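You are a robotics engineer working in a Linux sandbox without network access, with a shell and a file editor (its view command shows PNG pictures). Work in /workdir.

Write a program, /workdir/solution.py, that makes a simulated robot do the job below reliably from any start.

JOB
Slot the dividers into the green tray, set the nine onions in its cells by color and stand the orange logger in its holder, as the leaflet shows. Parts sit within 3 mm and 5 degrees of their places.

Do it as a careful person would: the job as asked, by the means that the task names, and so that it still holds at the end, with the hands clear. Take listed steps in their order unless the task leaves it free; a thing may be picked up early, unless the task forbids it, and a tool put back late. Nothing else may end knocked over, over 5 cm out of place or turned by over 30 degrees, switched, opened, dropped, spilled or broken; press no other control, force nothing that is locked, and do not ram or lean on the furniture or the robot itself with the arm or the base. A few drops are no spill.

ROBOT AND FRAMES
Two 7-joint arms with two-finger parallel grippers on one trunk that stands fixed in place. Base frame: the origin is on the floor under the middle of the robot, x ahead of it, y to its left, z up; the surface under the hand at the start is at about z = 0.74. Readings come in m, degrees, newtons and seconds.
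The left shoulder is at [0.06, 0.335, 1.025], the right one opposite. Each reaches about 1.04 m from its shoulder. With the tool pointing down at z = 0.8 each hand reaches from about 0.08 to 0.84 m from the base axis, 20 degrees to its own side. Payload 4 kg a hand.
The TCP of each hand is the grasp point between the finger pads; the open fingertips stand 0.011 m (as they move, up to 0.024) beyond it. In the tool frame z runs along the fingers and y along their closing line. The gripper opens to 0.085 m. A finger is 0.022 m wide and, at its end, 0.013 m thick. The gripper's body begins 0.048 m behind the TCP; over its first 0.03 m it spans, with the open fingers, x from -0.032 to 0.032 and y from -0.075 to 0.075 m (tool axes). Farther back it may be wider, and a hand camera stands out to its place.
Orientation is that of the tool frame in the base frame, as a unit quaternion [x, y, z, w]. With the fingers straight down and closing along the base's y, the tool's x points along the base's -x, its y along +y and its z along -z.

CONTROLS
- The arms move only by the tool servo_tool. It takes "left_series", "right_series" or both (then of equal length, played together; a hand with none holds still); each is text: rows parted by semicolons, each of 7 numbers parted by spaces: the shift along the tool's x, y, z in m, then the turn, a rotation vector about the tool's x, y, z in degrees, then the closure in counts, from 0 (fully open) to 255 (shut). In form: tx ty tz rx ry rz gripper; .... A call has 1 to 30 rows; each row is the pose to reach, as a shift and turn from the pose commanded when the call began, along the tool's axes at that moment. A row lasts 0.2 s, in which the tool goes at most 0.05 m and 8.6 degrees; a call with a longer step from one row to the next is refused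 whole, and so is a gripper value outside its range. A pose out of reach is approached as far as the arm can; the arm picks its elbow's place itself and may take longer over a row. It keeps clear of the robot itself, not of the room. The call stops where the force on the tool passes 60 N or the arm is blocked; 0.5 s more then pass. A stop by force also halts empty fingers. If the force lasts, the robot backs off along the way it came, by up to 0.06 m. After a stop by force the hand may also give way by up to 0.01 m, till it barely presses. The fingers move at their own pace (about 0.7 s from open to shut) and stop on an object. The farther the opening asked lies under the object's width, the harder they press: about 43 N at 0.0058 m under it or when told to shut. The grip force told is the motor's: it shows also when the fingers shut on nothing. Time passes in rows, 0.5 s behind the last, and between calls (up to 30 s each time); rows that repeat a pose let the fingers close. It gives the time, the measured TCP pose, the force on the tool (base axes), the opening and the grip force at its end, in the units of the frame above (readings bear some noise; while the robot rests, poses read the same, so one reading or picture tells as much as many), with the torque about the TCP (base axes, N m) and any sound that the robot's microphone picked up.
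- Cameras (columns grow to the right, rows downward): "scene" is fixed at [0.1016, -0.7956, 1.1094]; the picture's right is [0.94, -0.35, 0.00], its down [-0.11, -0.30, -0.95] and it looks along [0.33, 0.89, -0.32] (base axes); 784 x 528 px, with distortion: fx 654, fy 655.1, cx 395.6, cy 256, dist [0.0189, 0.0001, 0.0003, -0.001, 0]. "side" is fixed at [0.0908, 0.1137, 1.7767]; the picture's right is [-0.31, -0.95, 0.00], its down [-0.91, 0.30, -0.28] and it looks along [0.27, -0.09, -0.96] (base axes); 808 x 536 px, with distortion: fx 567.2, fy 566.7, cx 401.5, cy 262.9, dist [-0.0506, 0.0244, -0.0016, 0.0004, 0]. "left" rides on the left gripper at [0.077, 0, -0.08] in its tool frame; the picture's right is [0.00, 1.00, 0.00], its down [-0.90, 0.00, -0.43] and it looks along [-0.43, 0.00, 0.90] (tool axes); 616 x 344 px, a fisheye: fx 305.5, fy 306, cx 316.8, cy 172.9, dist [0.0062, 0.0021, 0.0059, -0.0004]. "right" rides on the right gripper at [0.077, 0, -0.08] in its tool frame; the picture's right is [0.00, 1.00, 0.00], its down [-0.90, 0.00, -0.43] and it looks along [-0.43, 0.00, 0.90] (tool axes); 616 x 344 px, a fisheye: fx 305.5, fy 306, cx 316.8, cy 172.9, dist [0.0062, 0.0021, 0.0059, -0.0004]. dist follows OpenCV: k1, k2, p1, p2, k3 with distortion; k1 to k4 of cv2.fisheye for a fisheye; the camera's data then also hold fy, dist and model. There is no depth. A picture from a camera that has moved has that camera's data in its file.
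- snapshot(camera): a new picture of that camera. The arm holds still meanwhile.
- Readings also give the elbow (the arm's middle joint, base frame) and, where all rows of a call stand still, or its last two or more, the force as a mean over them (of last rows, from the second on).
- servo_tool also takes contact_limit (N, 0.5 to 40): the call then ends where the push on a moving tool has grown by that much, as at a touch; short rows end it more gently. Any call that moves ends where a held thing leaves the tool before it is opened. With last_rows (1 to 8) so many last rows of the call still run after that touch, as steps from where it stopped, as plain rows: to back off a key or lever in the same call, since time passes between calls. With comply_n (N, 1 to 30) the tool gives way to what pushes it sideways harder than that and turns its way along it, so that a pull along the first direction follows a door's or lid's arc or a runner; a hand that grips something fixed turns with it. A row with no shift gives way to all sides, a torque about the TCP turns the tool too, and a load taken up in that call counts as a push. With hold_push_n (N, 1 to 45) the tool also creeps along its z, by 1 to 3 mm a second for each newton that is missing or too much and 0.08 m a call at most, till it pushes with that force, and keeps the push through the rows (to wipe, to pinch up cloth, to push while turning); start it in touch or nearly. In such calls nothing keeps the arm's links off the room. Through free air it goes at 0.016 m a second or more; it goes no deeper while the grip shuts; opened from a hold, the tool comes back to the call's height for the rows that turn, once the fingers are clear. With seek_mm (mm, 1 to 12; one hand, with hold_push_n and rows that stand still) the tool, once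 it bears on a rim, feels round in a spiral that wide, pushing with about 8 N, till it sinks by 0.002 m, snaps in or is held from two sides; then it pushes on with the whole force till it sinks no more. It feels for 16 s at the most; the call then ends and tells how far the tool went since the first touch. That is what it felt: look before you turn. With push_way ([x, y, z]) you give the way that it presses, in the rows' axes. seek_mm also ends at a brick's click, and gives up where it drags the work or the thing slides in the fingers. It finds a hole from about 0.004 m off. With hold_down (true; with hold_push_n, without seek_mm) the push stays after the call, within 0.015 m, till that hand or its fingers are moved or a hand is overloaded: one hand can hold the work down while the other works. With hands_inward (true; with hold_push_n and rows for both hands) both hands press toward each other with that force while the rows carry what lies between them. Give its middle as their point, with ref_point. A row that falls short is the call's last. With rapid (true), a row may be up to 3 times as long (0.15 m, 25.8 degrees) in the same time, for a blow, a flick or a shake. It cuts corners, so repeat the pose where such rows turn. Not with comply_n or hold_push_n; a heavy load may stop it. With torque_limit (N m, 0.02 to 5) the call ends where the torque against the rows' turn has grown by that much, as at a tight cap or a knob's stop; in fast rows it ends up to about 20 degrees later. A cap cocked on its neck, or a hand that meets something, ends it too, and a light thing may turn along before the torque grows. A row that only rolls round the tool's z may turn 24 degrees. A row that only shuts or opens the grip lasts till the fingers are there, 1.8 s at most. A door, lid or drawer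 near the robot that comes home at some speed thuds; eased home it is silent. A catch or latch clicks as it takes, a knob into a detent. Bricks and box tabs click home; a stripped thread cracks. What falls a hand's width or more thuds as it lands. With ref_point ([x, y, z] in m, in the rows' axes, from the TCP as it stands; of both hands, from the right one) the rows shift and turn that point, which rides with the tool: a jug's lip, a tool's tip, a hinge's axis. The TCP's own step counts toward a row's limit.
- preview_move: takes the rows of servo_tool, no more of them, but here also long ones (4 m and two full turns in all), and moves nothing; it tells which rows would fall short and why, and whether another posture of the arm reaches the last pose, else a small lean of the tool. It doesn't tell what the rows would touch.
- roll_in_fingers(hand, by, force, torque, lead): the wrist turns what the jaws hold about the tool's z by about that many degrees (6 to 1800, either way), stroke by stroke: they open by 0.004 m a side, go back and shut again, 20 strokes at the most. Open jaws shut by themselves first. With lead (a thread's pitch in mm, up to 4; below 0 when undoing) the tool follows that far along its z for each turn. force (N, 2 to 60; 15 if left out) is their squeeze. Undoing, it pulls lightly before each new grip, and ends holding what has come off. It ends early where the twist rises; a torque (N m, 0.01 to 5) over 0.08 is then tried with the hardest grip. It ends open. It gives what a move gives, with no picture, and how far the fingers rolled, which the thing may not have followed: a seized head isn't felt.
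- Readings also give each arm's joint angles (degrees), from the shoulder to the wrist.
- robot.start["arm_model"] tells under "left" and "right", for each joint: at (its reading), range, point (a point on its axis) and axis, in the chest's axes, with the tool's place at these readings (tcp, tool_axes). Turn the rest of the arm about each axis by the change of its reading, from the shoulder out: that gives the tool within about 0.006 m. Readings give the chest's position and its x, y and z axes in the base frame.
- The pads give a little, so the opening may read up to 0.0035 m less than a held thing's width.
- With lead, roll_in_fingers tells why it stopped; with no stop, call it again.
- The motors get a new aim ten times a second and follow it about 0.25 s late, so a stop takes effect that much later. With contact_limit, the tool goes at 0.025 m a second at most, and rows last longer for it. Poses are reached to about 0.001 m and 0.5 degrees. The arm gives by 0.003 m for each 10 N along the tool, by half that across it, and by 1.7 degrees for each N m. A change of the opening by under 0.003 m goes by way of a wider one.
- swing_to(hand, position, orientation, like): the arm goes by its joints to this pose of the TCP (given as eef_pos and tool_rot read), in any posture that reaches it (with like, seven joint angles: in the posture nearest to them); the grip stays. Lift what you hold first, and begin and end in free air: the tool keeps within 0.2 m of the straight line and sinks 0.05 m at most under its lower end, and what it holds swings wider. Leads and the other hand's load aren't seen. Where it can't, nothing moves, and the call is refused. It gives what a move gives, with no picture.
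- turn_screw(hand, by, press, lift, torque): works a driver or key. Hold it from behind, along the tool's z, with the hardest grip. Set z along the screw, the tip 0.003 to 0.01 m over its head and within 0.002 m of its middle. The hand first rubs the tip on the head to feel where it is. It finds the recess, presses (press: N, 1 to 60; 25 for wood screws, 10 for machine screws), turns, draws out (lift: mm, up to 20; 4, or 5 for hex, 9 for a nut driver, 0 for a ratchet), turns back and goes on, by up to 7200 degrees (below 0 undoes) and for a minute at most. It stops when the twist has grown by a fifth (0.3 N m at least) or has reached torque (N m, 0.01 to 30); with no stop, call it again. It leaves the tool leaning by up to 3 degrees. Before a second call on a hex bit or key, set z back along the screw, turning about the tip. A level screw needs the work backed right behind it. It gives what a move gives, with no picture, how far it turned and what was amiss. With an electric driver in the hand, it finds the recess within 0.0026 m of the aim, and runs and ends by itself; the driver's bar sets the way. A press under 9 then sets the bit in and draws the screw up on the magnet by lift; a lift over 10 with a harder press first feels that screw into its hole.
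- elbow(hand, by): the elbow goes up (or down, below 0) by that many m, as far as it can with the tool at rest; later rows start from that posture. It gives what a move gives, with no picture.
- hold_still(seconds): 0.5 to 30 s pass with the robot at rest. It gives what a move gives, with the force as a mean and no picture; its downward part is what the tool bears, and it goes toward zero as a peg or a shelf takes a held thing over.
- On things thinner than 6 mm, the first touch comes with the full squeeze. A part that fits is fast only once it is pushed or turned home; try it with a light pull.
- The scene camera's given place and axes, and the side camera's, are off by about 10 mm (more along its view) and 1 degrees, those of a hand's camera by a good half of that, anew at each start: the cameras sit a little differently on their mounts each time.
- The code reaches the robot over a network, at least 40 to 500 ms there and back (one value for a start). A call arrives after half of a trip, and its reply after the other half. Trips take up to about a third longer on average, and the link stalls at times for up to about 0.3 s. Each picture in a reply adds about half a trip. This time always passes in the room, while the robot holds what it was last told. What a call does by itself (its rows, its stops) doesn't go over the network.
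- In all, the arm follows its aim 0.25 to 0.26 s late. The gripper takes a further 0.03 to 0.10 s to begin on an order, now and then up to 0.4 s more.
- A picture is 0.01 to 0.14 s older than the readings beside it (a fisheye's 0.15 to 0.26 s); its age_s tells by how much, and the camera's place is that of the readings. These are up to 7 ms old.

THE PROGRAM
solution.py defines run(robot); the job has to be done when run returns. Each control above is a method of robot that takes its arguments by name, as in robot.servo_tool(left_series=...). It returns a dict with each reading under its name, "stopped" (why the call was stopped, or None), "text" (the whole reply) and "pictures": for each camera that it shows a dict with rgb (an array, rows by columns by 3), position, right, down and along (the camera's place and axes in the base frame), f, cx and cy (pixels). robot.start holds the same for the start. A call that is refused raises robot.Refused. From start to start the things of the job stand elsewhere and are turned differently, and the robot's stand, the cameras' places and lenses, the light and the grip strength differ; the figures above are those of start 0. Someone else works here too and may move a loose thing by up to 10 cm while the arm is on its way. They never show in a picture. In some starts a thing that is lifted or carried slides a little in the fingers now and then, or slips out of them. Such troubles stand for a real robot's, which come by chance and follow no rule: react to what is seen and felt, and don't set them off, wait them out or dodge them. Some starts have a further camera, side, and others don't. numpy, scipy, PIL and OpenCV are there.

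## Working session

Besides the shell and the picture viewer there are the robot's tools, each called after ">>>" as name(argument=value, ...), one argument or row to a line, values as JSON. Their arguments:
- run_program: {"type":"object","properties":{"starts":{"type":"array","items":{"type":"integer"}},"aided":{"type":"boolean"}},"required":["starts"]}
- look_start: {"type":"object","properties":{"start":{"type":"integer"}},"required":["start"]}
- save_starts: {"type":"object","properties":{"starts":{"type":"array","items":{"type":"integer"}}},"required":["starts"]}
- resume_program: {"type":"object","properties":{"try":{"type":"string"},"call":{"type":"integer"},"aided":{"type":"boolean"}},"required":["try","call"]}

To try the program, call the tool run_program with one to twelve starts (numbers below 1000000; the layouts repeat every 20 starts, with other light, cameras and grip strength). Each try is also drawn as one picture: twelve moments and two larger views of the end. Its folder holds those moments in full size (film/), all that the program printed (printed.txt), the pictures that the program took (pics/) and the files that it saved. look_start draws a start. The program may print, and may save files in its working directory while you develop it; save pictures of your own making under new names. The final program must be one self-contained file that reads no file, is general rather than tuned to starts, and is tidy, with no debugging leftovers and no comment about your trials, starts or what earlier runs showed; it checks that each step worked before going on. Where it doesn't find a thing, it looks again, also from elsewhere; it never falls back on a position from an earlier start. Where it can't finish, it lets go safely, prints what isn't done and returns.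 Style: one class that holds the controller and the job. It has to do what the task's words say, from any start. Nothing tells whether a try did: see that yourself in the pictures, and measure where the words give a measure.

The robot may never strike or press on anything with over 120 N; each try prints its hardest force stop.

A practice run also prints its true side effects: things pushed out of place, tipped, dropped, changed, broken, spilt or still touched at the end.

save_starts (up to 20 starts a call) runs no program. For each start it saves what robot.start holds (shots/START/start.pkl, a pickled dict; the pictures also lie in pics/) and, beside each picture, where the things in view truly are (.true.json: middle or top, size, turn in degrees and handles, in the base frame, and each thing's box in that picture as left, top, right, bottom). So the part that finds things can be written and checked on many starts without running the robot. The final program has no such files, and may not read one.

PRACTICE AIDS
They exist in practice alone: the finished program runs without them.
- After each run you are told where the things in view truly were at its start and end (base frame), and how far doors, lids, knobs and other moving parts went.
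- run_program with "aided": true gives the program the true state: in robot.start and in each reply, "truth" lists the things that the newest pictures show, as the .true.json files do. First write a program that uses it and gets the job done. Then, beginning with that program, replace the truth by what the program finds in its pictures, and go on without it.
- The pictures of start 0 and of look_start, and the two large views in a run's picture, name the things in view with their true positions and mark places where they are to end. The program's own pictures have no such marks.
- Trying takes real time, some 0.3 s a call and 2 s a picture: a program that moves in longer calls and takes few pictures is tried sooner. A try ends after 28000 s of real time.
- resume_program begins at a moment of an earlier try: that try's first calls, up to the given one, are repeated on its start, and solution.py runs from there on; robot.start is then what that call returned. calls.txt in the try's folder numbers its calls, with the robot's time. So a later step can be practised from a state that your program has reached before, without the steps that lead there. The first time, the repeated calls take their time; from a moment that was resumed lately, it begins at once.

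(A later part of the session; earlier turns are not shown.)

```bash
cd /workdir/dev; cat src/a_head.py; cat src/d_robot.py
```

```text
"""Slots the dividers into the green tray, sets the onions in its cells and stands the logger in its cup.

Lengths are in metres and angles in degrees. A place is (x, y, yaw) on the table; a tool pose is
(x, y, z, yaw, pitch), with the fingers straight down at pitch 0. In the tray's frame the label
is at -y and the cup at +x.
"""
import contextlib
import itertools
from types import SimpleNamespace

import cv2
import numpy as np
from scipy.ndimage import gaussian_filter1d
from scipy.optimize import least_squares, minimize
from scipy.spatial import ConvexHull
from scipy.spatial.transform import Rotation

HANDS = ('left', 'right')
SIDE = {'left': 1, 'right': -1}

TABLE, FLOOR, RIM = 0.740, 0.745, 0.777
TABLE_MIDDLE, WORK_HALF_WIDTH = np.array([0.50, 0.0]), 0.62
TRAY_HALF = np.array([0.1217, 0.1127])
CELL_PITCH = np.array([0.080, 0.074])
CUP, CUP_RADIUS = np.array([0.138, 0.079]), 0.016
LABEL, LABEL_HALF = np.array([0.0, -0.124, 0.0]), np.array([0.036, 0.012])
DIVIDER_LENGTH = {'white': 0.235, 'blue': 0.217}
DIVIDER_HEIGHT, DIVIDER_THICKNESS = 0.032, 0.004
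# How far the notches are from a divider's middle, and whether they open up or down.
NOTCH_OFFSET, NOTCH_WAY = {'white': 0.040, 'blue': 0.037}, {'white': 1, 'blue': -1}
# Where a divider's top edge begins (1) or ends (-1). White ends may not show on the table, so its notches serve.
TOP_MARKS = {'white': ((-0.044, -1), (-0.036, 1), (0.036, -1), (0.044, 1)), 'blue': ((-0.1085, 1), (0.1085, -1))}
RACK_FLOOR, RACK_TOP, RACK_HALF = 0.750, 0.760, np.array([0.075, 0.072])
RACK_PITCH = 0.036
RACK_SLOTS = RACK_PITCH * (np.arange(4) - 1.5)
RACK_COMBS = ((-0.065, 0.0), (0.065, 0.0))
ONION_RADIUS, ONION_WAIST, ONION_HEIGHT = 0.0238, 0.0195, 0.050
LOGGER_RADIUS, LOGGER_HEIGHT, CAP_HEIGHT = 0.012, 0.058, 0.026
LEAFLET_HALF_WIDTH, LEAFLET_DEPTH, LEAFLET_TOP, LEAFLET_LEAN = 0.21, 0.195, 1.01, np.radians(30)
# The trays printed on the leaflet: across it, up its slope, half their width and half their height.
LEAFLET_ICONS = ([(x, slope, 0.034, 0.024) for x in (-0.133, 0.0, 0.133) for slope in (0.135, 0.223)]
                 + [(-0.168, 0.040, 0.030, 0.024), (0.0, 0.055, 0.042, 0.029), (0.131, 0.055, 0.034, 0.031)])

# How far an onion may seem off its place when it has just been set, and at the last look.
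ONION_TOLERANCES = (0.002, 0.0026)
# The slots and the cup hold their things closer than these can be measured.
DIVIDER_TOLERANCE, LOGGER_TOLERANCE = 0.004, 0.006
# How far a divider that is home may feel off the height of the rim.
FELT_TOLERANCE = 0.002
TRIES = 6
NUDGES = np.array([(0, 0), (0.002, 0), (-0.002, 0), (0, 0.002), (0, -0.002)])
UP = np.array([0.0, 0.0, 1.0])

WRIST = 0.31
CARRY, LOOK, OVERLOOK, HIGH = 0.88, 0.91, 0.97, 1.0
CAMERA_BEHIND = 0.077
# How much wider than a flat divider the fingers open.
FLAT_SLACK = 0.010
# Where the left hand holds a fallen divider's middle for the right hand to turn it.
TURNING_POINT = np.array([0.42, 0.22, 0.92])
ROW_SHIFT, ROW_TURN = 0.045, 8.0
SEARCH_SPOTS = [np.array([x, y]) for x in (0.30, 0.50, 0.72) for y in (-0.5, -0.3, -0.1, 0.1, 0.3, 0.5)]
STOPOVER_COST = 12
YAWS, PITCHES, RIGHTING_PITCH = np.arange(0, 360, 10), (0, -10, 10, -20, 18), 20
# The yaws in the tray's frame that put the fingers in the corners of a cell.
DIAGONALS = np.array([49, 131, 229, 311])
# The hand and wrist as balls: x, y, z in the tool's axes, and radius.
HAND_BALLS = np.array([(0, 0.03, 0.005, 0.025), (0, -0.03, 0.005, 0.025), (0, 0.045, -0.05, 0.04),
                       (0, -0.045, -0.05, 0.04), (0.08, 0, -0.09, 0.04), (0.04, 0, -0.17, 0.06),
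                       (0, 0, -0.12, 0.055), (0, 0, -0.21, 0.055), (0, 0, -0.30, 0.06)])
# How far a half open hand stays within these balls.
HALF_OPEN_GAIN = 0.014
# The corners of the gripper's body, the camera and the wrist that come nearest to the table.
HAND_CORNERS = np.array([(x, y, -0.048) for x in (-0.032, 0.032) for y in (-0.075, -0.025, 0.025, 0.075)]
                        + [(0.105, y, -0.06) for y in (-0.025, 0.025)]
                        + [(-0.05, y, z) for y in (-0.03, 0.03) for z in (-0.09, -0.13, -0.17, -0.21)])

# The leaflet's steps, with places in the tray: the dividers, the onions from the back row on, the logger.
SLOTS = [('white', (0.0, 0.037, 0.0)), ('white', (0.0, -0.037, 0.0)),
         ('blue', (0.040, 0.0, 90.0)), ('blue', (-0.040, 0.0, 90.0))]
ROWS = (('brown', 'white', 'red'), ('white', 'red', 'brown'), ('red', 'brown', 'white'))
SEATS = [(colour + ' onion', tuple(CELL_PITCH * (1 - column, 1 - row)))
         for row, colours in enumerate(ROWS) for column, colour in enumerate(colours)] + [('logger', tuple(CUP))]

# Hue, its tolerance and the least saturation, in pictures balanced on the table's grey.
COLOURS = {'green': (168, 30, 0.14), 'print': (160, 45, 0.07), 'yellow': (78, 16, 0.40),
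           'blue': (225, 35, 0.20), 'red': (-12, 20, 0.25), 'brown': (50, 26, 0.20),
           'orange': (42, 28, 0.25), 'cap': (56, 42, 0.25), 'wood': (22, 25, 0.09)}


def wrap(angle, period=360.0):
    return (angle + period / 2) % period - period / 2


def heading(yaw):
    return np.array([np.cos(np.radians(yaw)), np.sin(np.radians(yaw))])


def bearing(vector):
    return np.degrees(np.arctan2(vector[1], vector[0]))


def turned(points, yaw):
    cos, sin = heading(yaw)
    return np.asarray(points, float) @ np.array([[cos, sin], [-sin, cos]])


def placed(place, points):
    """Points given in the frame of a place, in the base frame."""
    return turned(points, place[2]) + place[:2]


def nested(place, inner):
    """A place given in the frame of another, in the base frame."""
    return np.r_[placed(place, inner[:2]), place[2] + inner[2]]


def relative(place, points):
    """Points given in the base frame, in the frame of a place."""
    return turned(np.asarray(points, float) - place[:2], -place[2])


def raised(points, height):
    points = np.asarray(points, float)
    return np.concatenate([points, np.broadcast_to(height, points.shape[:-1])[..., None]], -1)


def unit(vectors):
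    return vectors / (np.linalg.norm(vectors, axis=-1, keepdims=True) + 1e-12)


def grid(xs, ys):
    return np.stack(np.meshgrid(xs, ys), -1)


def distance(a, b):
    return np.linalg.norm(np.asarray(a)[..., :2] - np.asarray(b)[..., :2], axis=-1)


def thing_at(name, spot, level, radius=None, lying=None):
    """An onion or the logger, with the point to grip it by; lying is the way a fallen logger's cap points."""
    if name == 'logger':
        usual, waist, height, beyond = LOGGER_RADIUS, LOGGER_HEIGHT - CAP_HEIGHT / 2, LOGGER_HEIGHT, 0.019
    else:
        usual, waist, height, beyond = ONION_RADIUS, ONION_WAIST, ONION_HEIGHT, 0.014
    radius = radius or usual
    grip = np.r_[spot, level + (waist if lying is None else radius)]
    return SimpleNamespace(name=name, spot=grip[:2], level=level, radius=radius, lying=lying, grip=grip,
                           beyond=beyond, top=level + height, reach=radius if lying is None else waist)


def fingertip(gap):
    """How far the fingertips stand beyond the TCP at this opening."""
    return np.interp(gap, [0.022, 0.0485, 0.065, 0.085], [0.024, 0.0211, 0.0175, 0.011])


def finger_outline(gap):
    """Points round the fingertips at this opening, in the tool's axes."""
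    across = np.outer([-1, 1], [gap / 2, gap / 2 + 0.013]).ravel()
    return raised(grid([-0.011, 0, 0.011], across), fingertip(gap)).reshape(-1, 3)


class Job:
    """The controller and the job. A step that fails raises RuntimeError and is tried afresh."""

    def __init__(self, robot):
        self.robot = robot
        self.state = robot.start
        self.shoulder, self.roll_sign, self.mount, self.cast = {}, {}, {}, {}
        self.pose, self.command, self.doubt = {}, {}, {}
        self.grip = dict.fromkeys(HANDS, 0)
        self.held = dict.fromkeys(HANDS)
        self.active, self.astray = 'left', False
        self.tray = self.rack = self.rack_slot = self.leaflet = None
        self.things, self.spare = [], []
        for hand in HANDS:
            model, picture = robot.start['arm_model'][hand], robot.start['pictures'][hand]
            self.shoulder[hand] = np.add(robot.start['chest position'], model['point'][1])
            self.roll_sign[hand] = np.sign(model['axis'][6][2])
            frame = np.c_[picture['right'], picture['down'], picture['along']]
            self.mount[hand] = np.r_[(picture['position'] - self.measured(hand)[0]) @ frame, 0, 0, 0]
            self.cast[hand] = np.percentile(picture['rgb'], 75, (0, 1))
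            self.resync(hand)

    # Moving

    def measured(self, hand):
        return np.array(self.state[hand + '_eef_pos']), Rotation.from_quat(self.state[hand + '_tool_rot']).as_matrix()

    def gap(self, hand):
        return self.state[hand + '_finger_gap']

    def arm(self, hand, poses):
        """From the shoulder to the wrist, for these poses."""
        fingers = tool_axes(poses[..., 3], poses[..., 4])[..., 2]
        return poses[..., :3] - WRIST * fingers - self.shoulder[hand]

    def facing(self, hand, spot):
        """The yaw that leaves the wrist in the middle of its roll above this spot."""
        return bearing(spot[:2] - self.shoulder[hand][:2]) + 180

    def handier(self, hand, place):
        """The half turn, or none, that makes the place's yaw the easier one for the wrist."""
        return np.array([0, 0, 180 * (abs(wrap(place[2] - self.facing(hand, place))) > 90)])

    def resync(self, hand, doubt=1.0):
        """Takes the measured pose as the commanded one, after a call that ended early."""
        self.command[hand] = self.measured(hand)
        self.pose[hand] = pose_of(*self.command[hand])
        self.doubt[hand] = doubt

    def follow(self, hand, poses, **options):
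        """Plays the poses as rows. Returns False if a touch or the arm's reach ended them early."""
        poses = np.concatenate([poses, poses[-1:]])
        for part in np.array_split(poses, np.ceil(len(poses) / (30 if options else 21))):
            origin, axes = self.command[hand]
            turns = axes.T @ tool_axes(part[:, 3], part[:, 4])
            rows = np.c_[(part[:, :3] - origin) @ axes, Rotation.from_matrix(turns).as_rotvec(degrees=True)]
            series = '; '.join(' '.join('%.6f' % value for value in row) + ' %d' % self.grip[hand] for row in rows)
            self.state = self.robot.servo_tool(**{hand + '_series': series}, **options)
            position, measured = self.measured(hand)
            goal, goal_axes = part[-1, :3], tool_axes(*part[-1, 3:])
            twist = Rotation.from_matrix(goal_axes.T @ measured).as_rotvec()
            if self.state['stopped'] or np.linalg.norm(position - goal) > 0.008 or np.linalg.norm(twist) > 0.05:
                self.resync(hand, 0.1 if self.state['stopped'] else 1.0)
                self.check_hold(hand)
                return False
            loaded = np.linalg.norm(self.state[hand + '_wrist_force']) > 2.5
            gain = 0 if loaded else self.doubt[hand] / (self.doubt[hand] + 1)
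            self.doubt[hand] = self.doubt[hand] * (1 - gain) + 0.02
            self.command[hand] = (goal + gain * (position - goal),
                                  goal_axes @ Rotation.from_rotvec(gain * twist).as_matrix())
            self.pose[hand] = part[-1]
        self.check_hold(hand)
        return True

    def check_hold(self, hand):
        if self.held[hand] and self.gap(hand) < self.held[hand].least_gap:
            lost, self.held[hand] = self.held[hand], None
            raise RuntimeError('the %s slipped out of the fingers' % lost.name)

    def near_turn(self, hand, pose):
        """The same pose, with its yaw counted from the hand's present one."""
        return np.r_[pose[:3], self.pose[hand][3] + wrap(pose[3] - self.pose[hand][3]), pose[4]]

    def glide(self, hand, pose, shift=0.025):
        """A short straight move through free air."""
        if not self.follow(hand, paced(np.array([self.pose[hand], self.near_turn(hand, pose)]), shift)):
            raise RuntimeError('the %s arm could not finish a move' % hand)

    def feel(self, hand, pose, limit, shift=0.002):
        """A slow straight move that ends at a touch. Returns True if there was none."""
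        return self.follow(hand, steps(self.pose[hand], self.near_turn(hand, pose), shift, 1.0), contact_limit=limit)

    def rise(self, hand, height=CARRY):
        if self.pose[hand][2] < height - 0.002:
            self.glide(hand, at_height(self.pose[hand], height), 0.02)

    def set_gap(self, hand, gap):
        self.grip[hand] = counts(gap)
        self.state = self.robot.servo_tool(**{hand + '_series': '; '.join(['0 0 0 0 0 0 %d' % self.grip[hand]] * 2)})

    def roll(self, hand, angle, back=0.0):
        """Draws a level hand back and rolls it about its fingers to this angle from having the camera on top."""
        axes = self.measured(hand)[1]
        turn = angle - bearing([axes[2, 0], -axes[2, 1]])
        rows = [(-back * min(k / 3, 1), turn * max(k - 3, 0) / 8, self.grip[hand]) for k in range(1, 12)]
        self.state = self.robot.servo_tool(**{hand + '_series': '; '.join('0 0 %.6f 0 0 %.6f %d' % r for r in rows)})
        self.resync(hand)

    def leaflet_gap(self, hand, poses):
        """How far the hand and what it holds stay from the leaflet and the space behind it, for each pose."""
        if self.leaflet is None:
            return np.ones(len(poses))
        balls = self.held[hand].balls if self.held[hand] else HAND_BALLS
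        centres = poses[:, None, :3] + balls[:, :3] @ tool_axes(poses[:, 3], poses[:, 4]).transpose(0, 2, 1)
        x, y = np.moveaxis(relative(self.leaflet, centres[..., :2]), -1, 0)
        before = (centres[..., 2] - TABLE) * np.sin(LEAFLET_LEAN) - y * np.cos(LEAFLET_LEAN)
        outside = np.max([before, abs(x) - LEAFLET_HALF_WIDTH, centres[..., 2] - LEAFLET_TOP], 0)
        return (outside - balls[:, 3]).min(1)

    def route(self, hand, goal):
        """A path to the goal that keeps off the shoulder, the leaflet and the ends of the wrist's roll."""
        start, goal = self.pose[hand].copy(), np.array(goal, float)
        ends = [bearing(self.arm(hand, upright(pose))) for pose in (start, goal)]
        roll = self.roll_sign[hand] * self.state[hand + '_joint angles'][6]
        roll += wrap(start[3] - ends[0] - 180 - roll)
        goal[3] = start[3] + ends[1] - ends[0] + wrap(goal[3] - ends[1] - 180) - roll
        least = min(0.33, *(np.linalg.norm(self.arm(hand, pose)[:2]) for pose in (start, goal)))
        back = np.r_[turned([0, -1], -90 if self.leaflet is None else self.leaflet[2]), 0, 0, 0]
        paths = []
        for pull in np.arange(0, 0.26, 0.05):
            corners = [start, upright(start), upright(start) + pull * back,
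                       upright(goal) + pull * back, upright(goal), goal]
            path = np.concatenate([[start]] + [steps(a, b, 0.01, 3) for a, b in zip(corners, corners[1:])])
            arm = self.arm(hand, path)[:, :2]
            path[:, :2] += unit(arm) * np.maximum(least - np.linalg.norm(arm, axis=1), 0)[:, None]
            gaps = self.leaflet_gap(hand, path)
            if gaps.min() >= min(0.02, gaps[0], max(gaps[-1], 0.002)) - 0.002:
                return path
            paths.append((gaps.min(), path))
        gap, path = max(paths, key=lambda option: option[0])
        if gap < 0:
            raise RuntimeError('the leaflet is in the way')
        return path

    def raise_elbow(self, hand, tolerance=45):
        """Brings the elbow back above the arm if it has swung out by more than the tolerance."""
        arm = unit(self.arm(hand, self.pose[hand]))
        elbow, up = (unit(v - v @ arm * arm) for v in (self.state[hand + '_elbow'] - self.shoulder[hand], UP))
        if elbow @ up < np.cos(np.radians(tolerance)):
            self.state = self.robot.elbow(hand=hand, by=0.25)
            self.resync(hand)

    def untwist(self, hand):
        """Swings an arm whose first joint faces backwards, and so runs out of travel, into the plain posture."""
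        first, second, third, *rest = self.state[hand + '_joint angles']
        if second < 0:
            with contextlib.suppress(self.robot.Refused):
                self.state = self.robot.swing_to(hand=hand, position=list(self.state[hand + '_eef_pos']),
                                                 orientation=list(self.state[hand + '_tool_rot']),
                                                 like=[wrap(first + 180), -second, wrap(third + 180), *rest])
                self.resync(hand)

    def travel(self, hand, goal):
        """A move above the things on the table, with the other arm parked first."""
        if hand != self.active:
            self.park()
            self.active = hand
        self.rise(hand)
        for _ in range(3):
            arrived = self.follow(hand, paced(self.route(hand, goal), 0.03 if self.held[hand] else ROW_SHIFT))
            self.raise_elbow(hand, 45 if arrived else 5)
            if arrived:
                return
        raise RuntimeError('the %s arm could not get to its place' % hand)

    def park(self):
        hand, outward = self.active, 38 * SIDE[self.active]
        self.travel(hand, np.r_[self.shoulder[hand][:2] + 0.37 * heading(outward), 0.96, 180 + outward, 0])

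    def strain(self, hand, poses, margin=0.008):
        """A cost for working in each pose and above it: infinite out of reach or at the leaflet."""
        above = poses.copy()
        above[:, 2] = np.maximum(poses[:, 2], CARRY)
        arm = self.arm(hand, poses)
        near, far = np.linalg.norm(arm[:, :2], axis=1), np.linalg.norm(self.arm(hand, above), axis=1)
        roll = abs(wrap(poses[:, 3] - bearing(arm.T) - 180))
        room = np.minimum(self.leaflet_gap(hand, poses), self.leaflet_gap(hand, above))
        cost = ((roll / 100) ** 4 + (poses[:, 4] / 8) ** 2 + 60 * np.maximum(0.30 - near, 0)
                + 40 * np.maximum(far - 0.68, 0) + 100 * np.maximum(0.04 - room, 0))
        return np.where((near > 0.26) & (far < 0.722) & (roll < 140) & (room > margin), cost, np.inf)

    # Looking

    def view(self, hand, picture=None):
        picture = picture or self.robot.snapshot(camera=hand)['pictures'][hand]
        view = make_view(picture, *self.measured(hand), self.gap(hand), self.mount[hand], self.cast[hand])
        view.hand = hand
        return view

    def look(self, hand, spot, yaw=None, ahead=0.06, height=LOOK):
        """A view in which the spot lies this far ahead of the point under the camera, as nearly as can be."""
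        yaws = self.facing(hand, spot) + np.arange(-120, 121, 15) if yaw is None else np.array([yaw])
        shifts = grid(np.arange(-0.3, 0.301, 0.01), np.arange(-0.3, 0.301, 0.01)).reshape(-1, 2)
        shifts = shifts[np.argsort(np.linalg.norm(shifts, axis=1))]
        for tried in (shifts[:1], shifts[::3]):
            poses = np.array([np.r_[spot[:2] + heading(angle) * (CAMERA_BEHIND - ahead) + shift, height, angle, 0]
                              for angle in yaws for shift in tried])
            cost = self.strain(hand, poses) + 200 * np.tile(np.linalg.norm(tried, axis=1), len(yaws))
            cost[np.linalg.norm(self.arm(hand, poses)[:, :2], axis=1) < 0.28 + 0.6 * (height - LOOK)] = np.inf
            if np.isfinite(cost.min()):
                self.travel(hand, poses[cost.argmin()])
                view = self.view(hand)
                hide_leaflet(view, self.leaflet)
                return view
        raise RuntimeError('there is no place to look from')

    def survey(self, hand, x):
        """Views of this arm's half of the table, from high places this far ahead."""
        side, views = SIDE[hand], []
        turn = 1 if self.roll_sign[hand] * self.state[hand + '_joint angles'][6] < 0 else -1
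        for y, yaw in ((0.07 if turn == side else 0.19, 90), (0.33, 90), (0.22, 170)):
            self.travel(hand, np.array([x, side * y, HIGH, turn * yaw, 0]))
            views.append(self.view(hand))
        return views

    def search(self, find, name, views, near):
        """What find gives for these views or, failing that, for a view from above near or any other spot."""
        spots = sorted(SEARCH_SPOTS, key=lambda spot: (hand_for(spot) != hand_for(near), distance(spot, near)))
        sweep = ([self.look(hand_for(spot), spot, height=OVERLOOK)] for spot in [near] + spots)
        for views in itertools.chain([views], sweep):
            found = find(views)
            if found is not None:
                return found
        raise RuntimeError('the %s was not found' % name)

    def calibrate(self, hand):
        """Finds the camera's true mount from views of the tray in several directions, and returns those."""
        for _ in range(3):
            facing = self.facing(hand, self.tray)
            turns = ((90, 0.05, LOOK), (0, -0.05, OVERLOOK), (0, 0.06, LOOK), (-90, -0.05, LOOK))
            views = [self.look(hand, self.tray[:2] + turned([0, aside], facing + turn), facing + turn, 0.075, height)
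                     for turn, aside, height in turns]
            fit = fit_tray(views, self.tray, self.mount[hand])
            if fit:
                self.tray, self.mount[hand] = fit
                return views
            self.tray = self.search(search_tray, 'tray', views[-2:], self.tray)
        raise RuntimeError('the %s camera could not be set up on the tray' % hand)

    def find_tray(self, hand, turn, spot=(0, 0), ahead=0.0):
        """Measures the tray in a view of a spot within it, best its middle, and returns the view."""
        local = np.r_[spot, turn]
        for attempt in range(4):
            before = self.tray
            place = nested(before, local)
            view = self.look(hand, place, place[2], ahead + 0.015 * attempt, LOOK + 0.015 * attempt)
            self.tray = self.search(lambda views: locate_tray(views, before), 'tray', [view], before)
            self.things = [thing if thing.level == TABLE else
                           thing_at(thing.name, placed(self.tray, relative(before, thing.spot)), FLOOR, thing.radius)
                           for thing in self.things]
            if distance(nested(self.tray, local), place) < 0.012 and distance(self.pose[hand], view.tcp) < 0.005:
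                return view
        raise RuntimeError('the tray could not be measured')

    def level(self, spots):
        """The height of the ground at these spots."""
        inside = (box_gap(self.tray, TRAY_HALF, spots) < 0) | (distance(spots, placed(self.tray, CUP)) < CUP_RADIUS)
        return np.where(inside, FLOOR, TABLE)

    def note(self, view):
        """Brings the list of the onions and the logger up to date with a view."""
        loggers = find_upright_loggers(view, self.level) or find_fallen_loggers(view, self.level)
        found = [thing for thing in find_onions(view, self.level) + loggers
                 if abs(thing.spot[1]) < WORK_HALF_WIDTH and box_gap(self.rack, RACK_HALF, thing.spot) > 0]

        def gone(thing):
            in_sight = (distance(thing.spot, view.eye) < 0.7 * (view.eye[2] - TABLE) and thing.level == TABLE
                        and sample(view.usable, ball_rim(view, thing.grip, 0.03, 16)[0]).min() > 0.99)
            return in_sight or any(distance(thing.spot, new.spot) < 0.03 for new in found)

        self.things = found + [thing for thing in self.things if not gone(thing)]

    def forget(self, spot):
        self.things = [thing for thing in self.things if distance(thing.spot, spot) > 0.025]
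```

```bash
cd /workdir/dev; sed -n 1,420p src/e_job.py
```

```text
    # Gripping

    def room(self, points, skip=None):
        """How far these points are from the tray, the rack, the leaflet's foot and every known thing but skip."""
        spots = points[..., :2]
        leaflet = nested(self.leaflet, [0, LEAFLET_DEPTH / 2, 0])
        shapes = [(distance(spots, thing.spot) - thing.reach, thing.top) for thing in self.things if thing is not skip]
        shapes += [(box_gap(self.tray, TRAY_HALF, spots), RIM),
                   (box_gap(nested(self.tray, LABEL), LABEL_HALF, spots), RIM),
                   (distance(spots, placed(self.tray, CUP)) - CUP_RADIUS, RIM),
                   (box_gap(self.rack, RACK_HALF, spots), RACK_TOP),
                   (box_gap(leaflet, [LEAFLET_HALF_WIDTH, LEAFLET_DEPTH / 2], spots), RIM)]
        return np.min([np.maximum(gap, points[..., 2] - top) for gap, top in shapes], 0)

    def cell_of(self, thing):
        """The middle of the cell that the thing is in, or None."""
        if box_gap(self.tray, TRAY_HALF, thing.spot) > 0:
            return None
        return placed(self.tray, CELL_PITCH * np.clip(np.round(relative(self.tray, thing.spot) / CELL_PITCH), -1, 1))

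    def slack(self, thing):
        """How much wider than the thing the fingers open; a cell leaves them little room."""
        return 0.018 if self.cell_of(thing) is None else 0.005

    def stances(self, thing, choices=None):
        """For each (hand, pitch) that reaches it, the best pose in which to grip the thing or to let go of it."""
        cell, margin = self.cell_of(thing), 0.008
        outline = np.concatenate([finger_outline(2 * thing.radius + self.slack(thing)), HAND_CORNERS])
        if cell is not None:
            choices = [(self.tray[2] + DIAGONALS, 0)]
        elif thing.lying is not None and not choices:
            choices = [([thing.lying, thing.lying + 180], pitch) for pitch in PITCHES]
            choices.append(([thing.lying + 180], RIGHTING_PITCH))
            margin -= HALF_OPEN_GAIN
        stances = {}
        for yaws, pitch in choices or [(YAWS, pitch) for pitch in PITCHES]:
            axes = tool_axes(yaws, pitch)
            poses = np.c_[thing.grip - thing.beyond * axes[..., 2], yaws, np.full(len(yaws), pitch)]
            if cell is None:
                room = self.room(poses[:, None, :3] + outline @ axes.transpose(0, 2, 1), thing).min(1)
                crowding = 400 * np.maximum(0.012 - room, 0) + 1500 * np.maximum(-room, 0)
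            else:
                poses[:, :2] = cell
                crowding = 2000 * abs(axes[:, :2, 1] @ (thing.spot - cell))
            for hand in HANDS:
                cost = self.strain(hand, poses, margin) + crowding + (hand != self.active)
                if np.isfinite(cost.min()):
                    stances[hand, pitch] = SimpleNamespace(cost=cost.min(), hand=hand, pose=poses[cost.argmin()],
                                                           thing=thing)
        return stances

    def grasp(self, hand, pose, name, point, width, slack):
        """Grips a thing of this width, noting where its point lies in the hand."""
        self.set_gap(hand, width + slack)
        self.travel(hand, at_height(pose, max(CARRY, pose[2] + 0.04)))
        self.glide(hand, at_height(pose, pose[2] + 0.04))
        self.feel(hand, pose, 5, 0.004)
        if self.pose[hand][2] > pose[2] + 0.003:
            raise RuntimeError('the fingers met something above the %s' % name)
        position, axes = self.measured(hand)
        self.set_gap(hand, 0)
        if not max(width - 0.006, width / 2) < self.gap(hand) < width + 0.003:
            raise RuntimeError('the fingers missed the %s' % name)
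        offset = (point - position) @ axes * [1, 0, 1]
        self.held[hand] = SimpleNamespace(name=name, width=width, slack=slack, least_gap=self.gap(hand) / 2,
                                          origin=pose, offset=offset, pitch=pose_of(position, axes)[4],
                                          balls=held_balls(name, offset))

    def lift(self, hand):
        self.glide(hand, at_height(self.pose[hand], self.pose[hand][2] + 0.03), 0.01)
        self.rise(hand)

    def holding_at(self, hand, point, yaw, tilt=0.0):
        """The tool pose that brings the held thing's point there."""
        held = self.held[hand]
        return np.r_[point - tool_axes(yaw, held.pitch + tilt) @ held.offset, yaw, held.pitch + tilt]

    def lower(self, hand, pose):
        """Lowers the held thing. Returns True if it has touched down with the hand at the pose."""
        self.travel(hand, at_height(pose, CARRY))
        high, near, low = (self.near_turn(hand, at_height(pose, pose[2] + lift)) for lift in (0.06, 0.03, -0.012))
        self.glide(hand, high)
        self.follow(hand, np.concatenate([steps(high, near, 0.004), steps(near, low, 0.002)]), contact_limit=3.5)
        return bool(self.state['stopped']) and self.pose[hand][2] < pose[2] + 0.008

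    def release(self, hand, slack):
        """Opens by the slack and lifts the hand straight up."""
        width, self.held[hand] = self.held[hand].width, None
        self.set_gap(hand, width + slack)
        self.glide(hand, at_height(self.pose[hand], self.pose[hand][2] + 0.035), 0.01)

    def put_back(self, hand):
        """Returns the held thing and sways it between the loosened fingers, so that it settles where it was."""
        held = self.held[hand]
        self.lower(hand, held.origin)
        self.set_gap(hand, held.width + 0.004)
        for aside in (0, 0.004, -0.004, 0):
            self.feel(hand, held.origin + np.r_[turned([0, aside], held.origin[3]), 0, 0, 0], 3)
        self.release(hand, held.slack)

    def let_go(self):
        """Puts back whatever the hands hold and lifts them clear."""
        for hand in HANDS:
            if self.held[hand]:
                self.put_back(hand)
            elif self.grip[hand] == counts(0):
                self.set_gap(hand, self.gap(hand) + 0.008)
            self.rise(hand)

    # Dividers

    def find_divider(self, hand, colour):
        """The place of a divider of this colour in the rack, with its yaw as the hand should take it."""
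        self.set_gap(hand, 0.085)
        rack = self.rack
        for height in (LOOK, LOOK + 0.03, OVERLOOK):
            before = rack + self.handier(hand, rack)
            view = self.look(hand, before, before[2], 0.1, height)
            rack = self.search(search_rack, 'rack', [view], before)
            if distance(before, rack) > 0.03:
                continue
            for slot in stocked_slots(view, rack + self.handier(hand, rack), colour, 0.3):
                view = self.look(hand, slot, slot[2], DIVIDER_LENGTH[colour] / 2 + 0.005)
                place = measure_divider(view, slot, colour)
                if place is not None:
                    if distance(self.rack, rack) > 0.015:
                        self.rack_slot = None
                    self.rack = rack
                    return place
        raise RuntimeError('no %s divider was found in the rack' % colour)

    def nearest_slot(self, place):
        """The place itself if it is in a slot of the rack, going by the slot last used; else the nearest that is."""
        if self.rack_slot is None:
            return place
        along, across = relative(self.rack_slot, place[:2])
        slot = nested(self.rack_slot, [along, across - wrap(across, RACK_PITCH), 0])
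        slot[2] = place[2] + wrap(slot[2] - place[2], 180)
        return place if distance(placed(place, RACK_COMBS), placed(slot, RACK_COMBS)).max() < 0.003 else slot

    def grasp_divider(self, hand, colour, place, floor):
        """Grips an upright divider by its middle. If it has to be put back, it goes to the rack's slot last used."""
        def grips(spot, level):
            return np.array([np.r_[np.r_[spot[:2], level + 0.010] - fingertip(0) * tool_axes(spot[2], pitch)[:, 2],
                                   spot[2], pitch] for pitch in (0, 8, 15)])

        poses, origins = grips(place, floor), grips(self.rack_slot, RACK_FLOOR)
        cost = self.strain(hand, poses) + self.strain(hand, origins)
        if np.isinf(cost.min()):
            raise RuntimeError('the %s divider is out of reach' % colour)
        self.grasp(hand, poses[cost.argmin()], colour + ' divider', np.r_[place[:2], floor], DIVIDER_THICKNESS, 0.016)
        self.held[hand].origin = origins[cost.argmin()]

    def take_divider(self, hand, colour):
        """Picks a divider from the rack. One that rests askew on a comb is first put back straight."""
        self.astray = True
        for _ in range(2):
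            self.let_go()
            place = self.find_divider(hand, colour)
            self.rack_slot = self.nearest_slot(place)
            self.grasp_divider(hand, colour, place, RACK_FLOOR)
            self.lift(hand)
            if self.rack_slot is place:
                return

    def examine_stray(self, hand, colour, guess, flat):
        """Looks closely at what may be a stray divider. Returns its upper face and its top side if flat, or None."""
        half, width = DIVIDER_LENGTH[colour] / 2, DIVIDER_HEIGHT if flat else DIVIDER_THICKNESS
        place = guess[[0, 1, 3]] + self.handier(hand, guess[[0, 1, 3]])
        views = [self.look(hand, placed(place, [0, aside]), place[2], half + ahead, height)
                 for aside, ahead, height in ((0.012, 0.01, LOOK + 0.02), (-0.012, -0.01, OVERLOOK))]
        guess = search_stray_divider(views, colour, flat, place[:2], place[2] + np.arange(-8, 9),
                                     np.linspace(TABLE, RIM, 8))
        face = None if guess is None else fit_stray_divider(views, guess, colour, width)
        if face is None or share(views[0], colour, on_face(face, half, 0, np.linspace([-0.9, 0], [0.9, 0]))) < 0.7:
            return None
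        top = top_side(views[0], face, colour) if flat else 0
        return SimpleNamespace(face=face, top=top) if top or not flat else None

    def find_stray(self, hand, colour):
        """The divider last taken, if it is not in its slot of the rack but somewhere from there to the tray."""
        slot, half = self.rack_slot, DIVIDER_LENGTH[colour] / 2
        self.set_gap(hand, 0.085)
        if measure_divider(self.look(hand, slot, slot[2], half + 0.005), slot, colour) is not None:
            return None
        for part, turn in ((0.1, 0), (0.5, 0), (0.9, 0), (-0.3, 0), (0.3, 60), (0.7, -60)):
            spot = slot[:2] + part * (self.tray - slot)[:2]
            view = self.look(hand, spot, self.facing(hand, spot) + turn, 0.12, OVERLOOK)
            for flat in (True, False):
                guess = search_stray_divider([view], colour, flat, spot, np.arange(0, 180, 1.5), (TABLE, RACK_TOP, RIM))
                stray = guess is not None and self.examine_stray(hand, colour, guess, flat)
                if stray:
                    return stray
                hide_slots(view, stocked_slots(view, self.rack, colour, 0.7), RACK_FLOOR + DIVIDER_HEIGHT)
                hide_slots(view, [nested(self.tray, local) for _, local in SLOTS], RIM)
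        return None

    def pusher(self, hand, colour, face, way):
        """The pose, and its cost, in which the shut fingers stand behind a flat divider to push it this way."""
        tips = on_face(face, DIVIDER_LENGTH[colour] / 2 + 0.018, 0, np.array([way, 0]))
        tips[2] = max(tips[2] - 0.007, TABLE - 0.002)
        poses = np.array([np.r_[tips - fingertip(0) * tool_axes(face[3], pitch)[:, 2], face[3], pitch]
                          for pitch in (0, 8, 15)])
        cost = self.strain(hand, poses) + 1500 * max(0.012 - self.room(tips + 0.02 * UP), 0)
        return SimpleNamespace(cost=cost.min(), pose=poses[cost.argmin()])

    def plan_pickup(self, hand, colour, face, margin):
        """How far to push a flat divider along itself, and the pose that then leaves the fingers this margin."""
        axes, half, gap = tool_axes(*face[3:]), DIVIDER_LENGTH[colour] / 2, DIVIDER_HEIGHT + FLAT_SLACK
        stock, options = [half + 0.002, RACK_SLOTS[-1] + 0.004], []
        for push, along in itertools.product(0.005 * np.arange(-24, 25), np.linspace(-1, 1, 5) * (half - 0.01)):
            tips = face[:3] + raised(push * heading(face[3]), 0) + axes @ [along, 0, 0.008]
            tips[2] = max(tips[2], TABLE + 0.011 * abs(axes[2, 0]))
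            pose = np.r_[tips - fingertip(gap) * axes[:, 2], face[3:]]
            fingers = pose[:3] + finger_outline(gap) @ axes.T
            room = min(self.room(fingers).min(), box_gap(self.rack, stock, fingers[:, :2]).min())
            cost = self.strain(hand, pose[None])[0] + 1500 * max(margin - room, 0) + 20 * abs(along)
            if push:
                swept = placed(face[[0, 1, 3]], patch(np.sign(push) * half + push / 2, 0, abs(push) / 2, 0.016))
                cost += 2 + 40 * abs(push) + 300 * max(-self.room(raised(swept, face[2])).min(), 0)
                cost += self.pusher(hand, colour, face, np.sign(push)).cost
            options.append(SimpleNamespace(cost=cost, push=push, pose=pose))
        return cheapest(options)

    def push_along(self, hand, colour, face, length):
        """Pushes a flat divider along itself by its end."""
        pose = self.pusher(hand, colour, face, np.sign(length)).pose
        self.set_gap(hand, 0)
        self.travel(hand, at_height(pose, CARRY))
        self.glide(hand, at_height(pose, pose[2] + 0.045))
        self.feel(hand, pose, 2)
        self.feel(hand, self.pose[hand] + np.r_[(length + 0.01 * np.sign(length)) * heading(face[3]), 0.0005, 0, 0], 5)
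        self.rise(hand)

    def turn_upright(self, hand, colour, top):
        """The other hand takes the flat divider by its free end and rolls it upright, and this hand grips it anew."""
        other, yaw = HANDS[hand == 'left'], -90 * SIDE[hand]
        middle, across = TURNING_POINT * [1, SIDE[hand], 1], raised(heading(yaw), 0)
        self.set_gap(other, 0.06)
        self.travel(other, np.r_[middle + DIVIDER_LENGTH[colour] / 2 * across, yaw, -90])
        self.active = hand
        if self.held[hand].offset[0] > 0.01:
            yaw, top = -yaw, -top
        try:
            self.travel(hand, self.holding_at(hand, middle - 0.07 * across, yaw))
            arrived = self.feel(hand, self.holding_at(hand, middle, yaw), 5, 0.004)
            self.set_gap(other, 0)
            if not arrived or self.gap(other) < DIVIDER_HEIGHT / 2:
                raise RuntimeError('the %s hand did not get hold of the divider' % other)
            self.release(hand, 0.02)
            self.roll(other, -90 * top)
            self.grasp_divider(hand, colour, np.r_[middle[:2], yaw], middle[2] - DIVIDER_HEIGHT / 2)
        finally:
            self.set_gap(other, 0.06)
            self.roll(other, 0, 0.09)
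            self.active = other

    def retrieve_divider(self, hand, colour):
        """Picks up the divider last taken if it has gone astray, to hold it upright or return it to the rack."""
        for attempt in range(TRIES):
            stray = self.find_stray(hand, colour)
            if stray is None:
                return
            face, down = stray.face, tool_axes(*stray.face[3:])[:, 2]
            if stray.top:
                pickup = self.plan_pickup(hand, colour, face, 0.004 + 0.002 * attempt)
                if pickup.push:
                    self.push_along(hand, colour, face, pickup.push)
                    continue
            try:
                if stray.top:
                    middle = face[:3] + DIVIDER_THICKNESS / 2 * down
                    self.grasp(hand, pickup.pose, colour + ' divider', middle, DIVIDER_HEIGHT, FLAT_SLACK)
                else:
                    foot = face[:3] + DIVIDER_HEIGHT * down
                    self.grasp_divider(hand, colour, np.r_[foot[:2], face[3]], foot[2])
            except RuntimeError:
                self.let_go()
                continue
            self.held[hand].pitch -= face[4]
            self.lift(hand)
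            if stray.top:
                self.turn_upright(hand, colour, stray.top)
            else:
                self.put_back(hand)
            return
        raise RuntimeError('the stray %s divider could not be picked up' % colour)

    def slot_in(self, hand, slot, half):
        """Sets the divider's near end against the wall, swings the far end in and pushes it home."""
        def pose(shift, height, tilt):
            middle = np.r_[placed(slot, [shift - half + half * np.cos(np.radians(tilt)), 0]),
                           height + half * np.sin(np.radians(tilt))]
            return self.near_turn(hand, self.holding_at(hand, middle, slot[2], tilt))

        corners = [pose(0.0025, RIM + 0.005, 3), pose(0.0025, RIM - 0.006, 3), pose(-0.0025, RIM - 0.006, 3),
                   pose(-0.0025, RIM - 0.006, 0), pose(-0.0015, RIM - 0.014, 0)]
        rows = np.concatenate([steps(a, b, 0.0015, 0.4) for a, b in zip(corners, corners[1:])])
        self.glide(hand, pose(0.0025, RIM + 0.025, 3))
        if not (self.feel(hand, corners[0], 6, 0.004) and self.follow(hand, rows, contact_limit=6)):
            return False
        home = pose(-0.0015, FLOOR, 0)
        self.feel(hand, at_height(home, home[2] - 0.003), 6)
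        return self.pose[hand][2] < home[2] + 0.008

    def insert_divider(self, hand, colour, local):
        half = DIVIDER_LENGTH[colour] / 2
        for nudge in NUDGES:
            local = local + self.handier(hand, nested(self.tray, local))
            self.find_tray(hand, local[2], local[:2], half)
            if self.slot_in(hand, nested(nested(self.tray, local), np.r_[nudge, 0]), half):
                self.release(hand, 0.012)
                return
        raise RuntimeError('the %s divider would not go into its slot' % colour)

    def press_divider(self, hand, slot):
        """Presses both ends of a divider down. Returns how far it feels from being home; infinite if it isn't there."""
        self.set_gap(hand, 0)
        misses = []
        for end in (-0.075, 0.075):
            home = np.r_[placed(slot, [end, 0]), RIM + fingertip(0), slot[2], 0]
            self.travel(hand, at_height(home, CARRY))
            untouched = self.feel(hand, at_height(home, home[2] - 0.008), 10, 0.003)
            misses.append(np.inf if untouched else abs(self.pose[hand][2] - home[2]))
            self.rise(hand)
        return max(misses)

    def inspect_slot(self, hand, colour, local):
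        """How far the divider is from being home in its slot; infinite if it isn't there."""
        across = np.add(local, [0, 0, 90])
        across += self.handier(hand, nested(self.tray, across))
        self.set_gap(hand, 0.085)
        self.find_tray(hand, across[2])
        place = nested(self.tray, across)
        return divider_miss(self.look(hand, place, place[2], 0.12), nested(self.tray, local), colour)

    def fill_slot(self, colour, local):
        """Slots a divider in. If it doesn't look home it is pressed, and if it doesn't feel so, taken out again."""
        hand = hand_for(self.rack + self.tray)
        miss = self.inspect_slot(hand, colour, local)
        if np.isinf(miss):
            if self.astray and self.rack_slot is not None:
                self.retrieve_divider(hand, colour)
            if not self.held[hand]:
                self.take_divider(hand, colour)
            self.insert_divider(hand, colour, local)
            miss = self.inspect_slot(hand, colour, local)
        if miss > DIVIDER_TOLERANCE:
            slot = nested(self.tray, local + self.handier(hand, nested(self.tray, local)))
            miss = self.press_divider(hand, slot)
            if FELT_TOLERANCE < miss < np.inf and self.rack_slot is not None:
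                self.grasp_divider(hand, colour, slot, FLOOR)
                self.put_back(hand)
            if miss > FELT_TOLERANCE:
                raise RuntimeError('a %s divider is not home in its slot' % colour)
        self.astray = False

    # Onions and logger

    def seat(self, name, local):
        """The thing as it is to end."""
        return thing_at(name, placed(self.tray, local), FLOOR)

    def occupant(self, seat):
        return next((thing for thing in self.things if distance(thing.spot, seat.spot) < 0.025), None)

    def loose(self, name, views=()):
        """The things of this name that are in none of its seats, as known after these views, or None."""
        for view in views:
            self.note(view)
        seated = [self.occupant(self.seat(*seat)) for seat in SEATS if seat[0] == name]
        return [thing for thing in self.things
                if thing.name == name and not any(thing is other for other in seated)] or None

    def find_loose(self, name):
        return self.search(lambda views: self.loose(name, views), name, [], self.pose[self.active])

    def direct_moves(self, picks, places):
        """The ways to go from one of these stances to one of those without changing the grip."""
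        return [SimpleNamespace(cost=picks[key].cost + places[key].cost, pick=picks[key], place=places[key])
                for key in picks if key in places]

    def choose(self, name, local):
        """The thing for this seat, such that it and the later seats of its kind are filled most easily."""
        things = self.find_loose(name)
        seats = [self.seat(*seat) for seat in SEATS[SEATS.index((name, local)):] if seat[0] == name]
        picks, places = ([self.stances(thing) for thing in group] for group in (things, seats))
        costs = [[min([move.cost for move in self.direct_moves(pick, place)] + [STOPOVER_COST if pick else 100])
                  for place in places] for pick in picks]
        orders = itertools.permutations(range(len(things)), min(len(things), len(seats)))
        return things[min(orders, key=lambda order: sum(costs[i][k] for k, i in enumerate(order)))[0]]

    def righting(self, hand, pitch, spot):
        """The stance in which to leave a fallen logger at the spot: stood up, or else laid so that it can be."""
        sideways = self.facing(hand, spot) + np.array([-80, 80])
        if pitch == RIGHTING_PITCH:
            target, pitch, yaws = thing_at('logger', spot, TABLE), pitch - 90, sideways[[heading(sideways)[0].argmax()]]
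            extra = 300 * max(0.55 - distance(spot, self.shoulder[hand]), 0)
        else:
            target, yaws, extra = thing_at('logger', spot, TABLE, lying=sideways[0]), sideways, 120
        stance = self.stances(target, [(yaws, pitch)]).get((hand, pitch))
        if stance:
            stance.cost += extra
        return stance

    def stopovers(self, thing, picks, places):
        """The moves to free spots on the table from which the thing can go on to one of the places."""
        for spot, room in zip(self.spare, self.room(raised(self.spare, TABLE)) - thing.reach):
            if room < 0.016:
                continue
            stops = self.stances(thing_at(thing.name, spot, TABLE, thing.radius))
            onward = min((move.cost for move in self.direct_moves(stops, places)), default=100)
            extra = STOPOVER_COST + 50 * max(0.046 - room, 0)
            for key, pick in picks.items():
                stop = stops.get(key) if thing.lying is None else self.righting(*key, spot)
                if stop:
                    yield SimpleNamespace(cost=pick.cost + stop.cost + onward + extra, pick=pick, place=stop)

    def plan(self, thing, seat, hands=HANDS):
        """The next move for the thing: to the seat if one grip will do, else to a free spot on the table."""
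```

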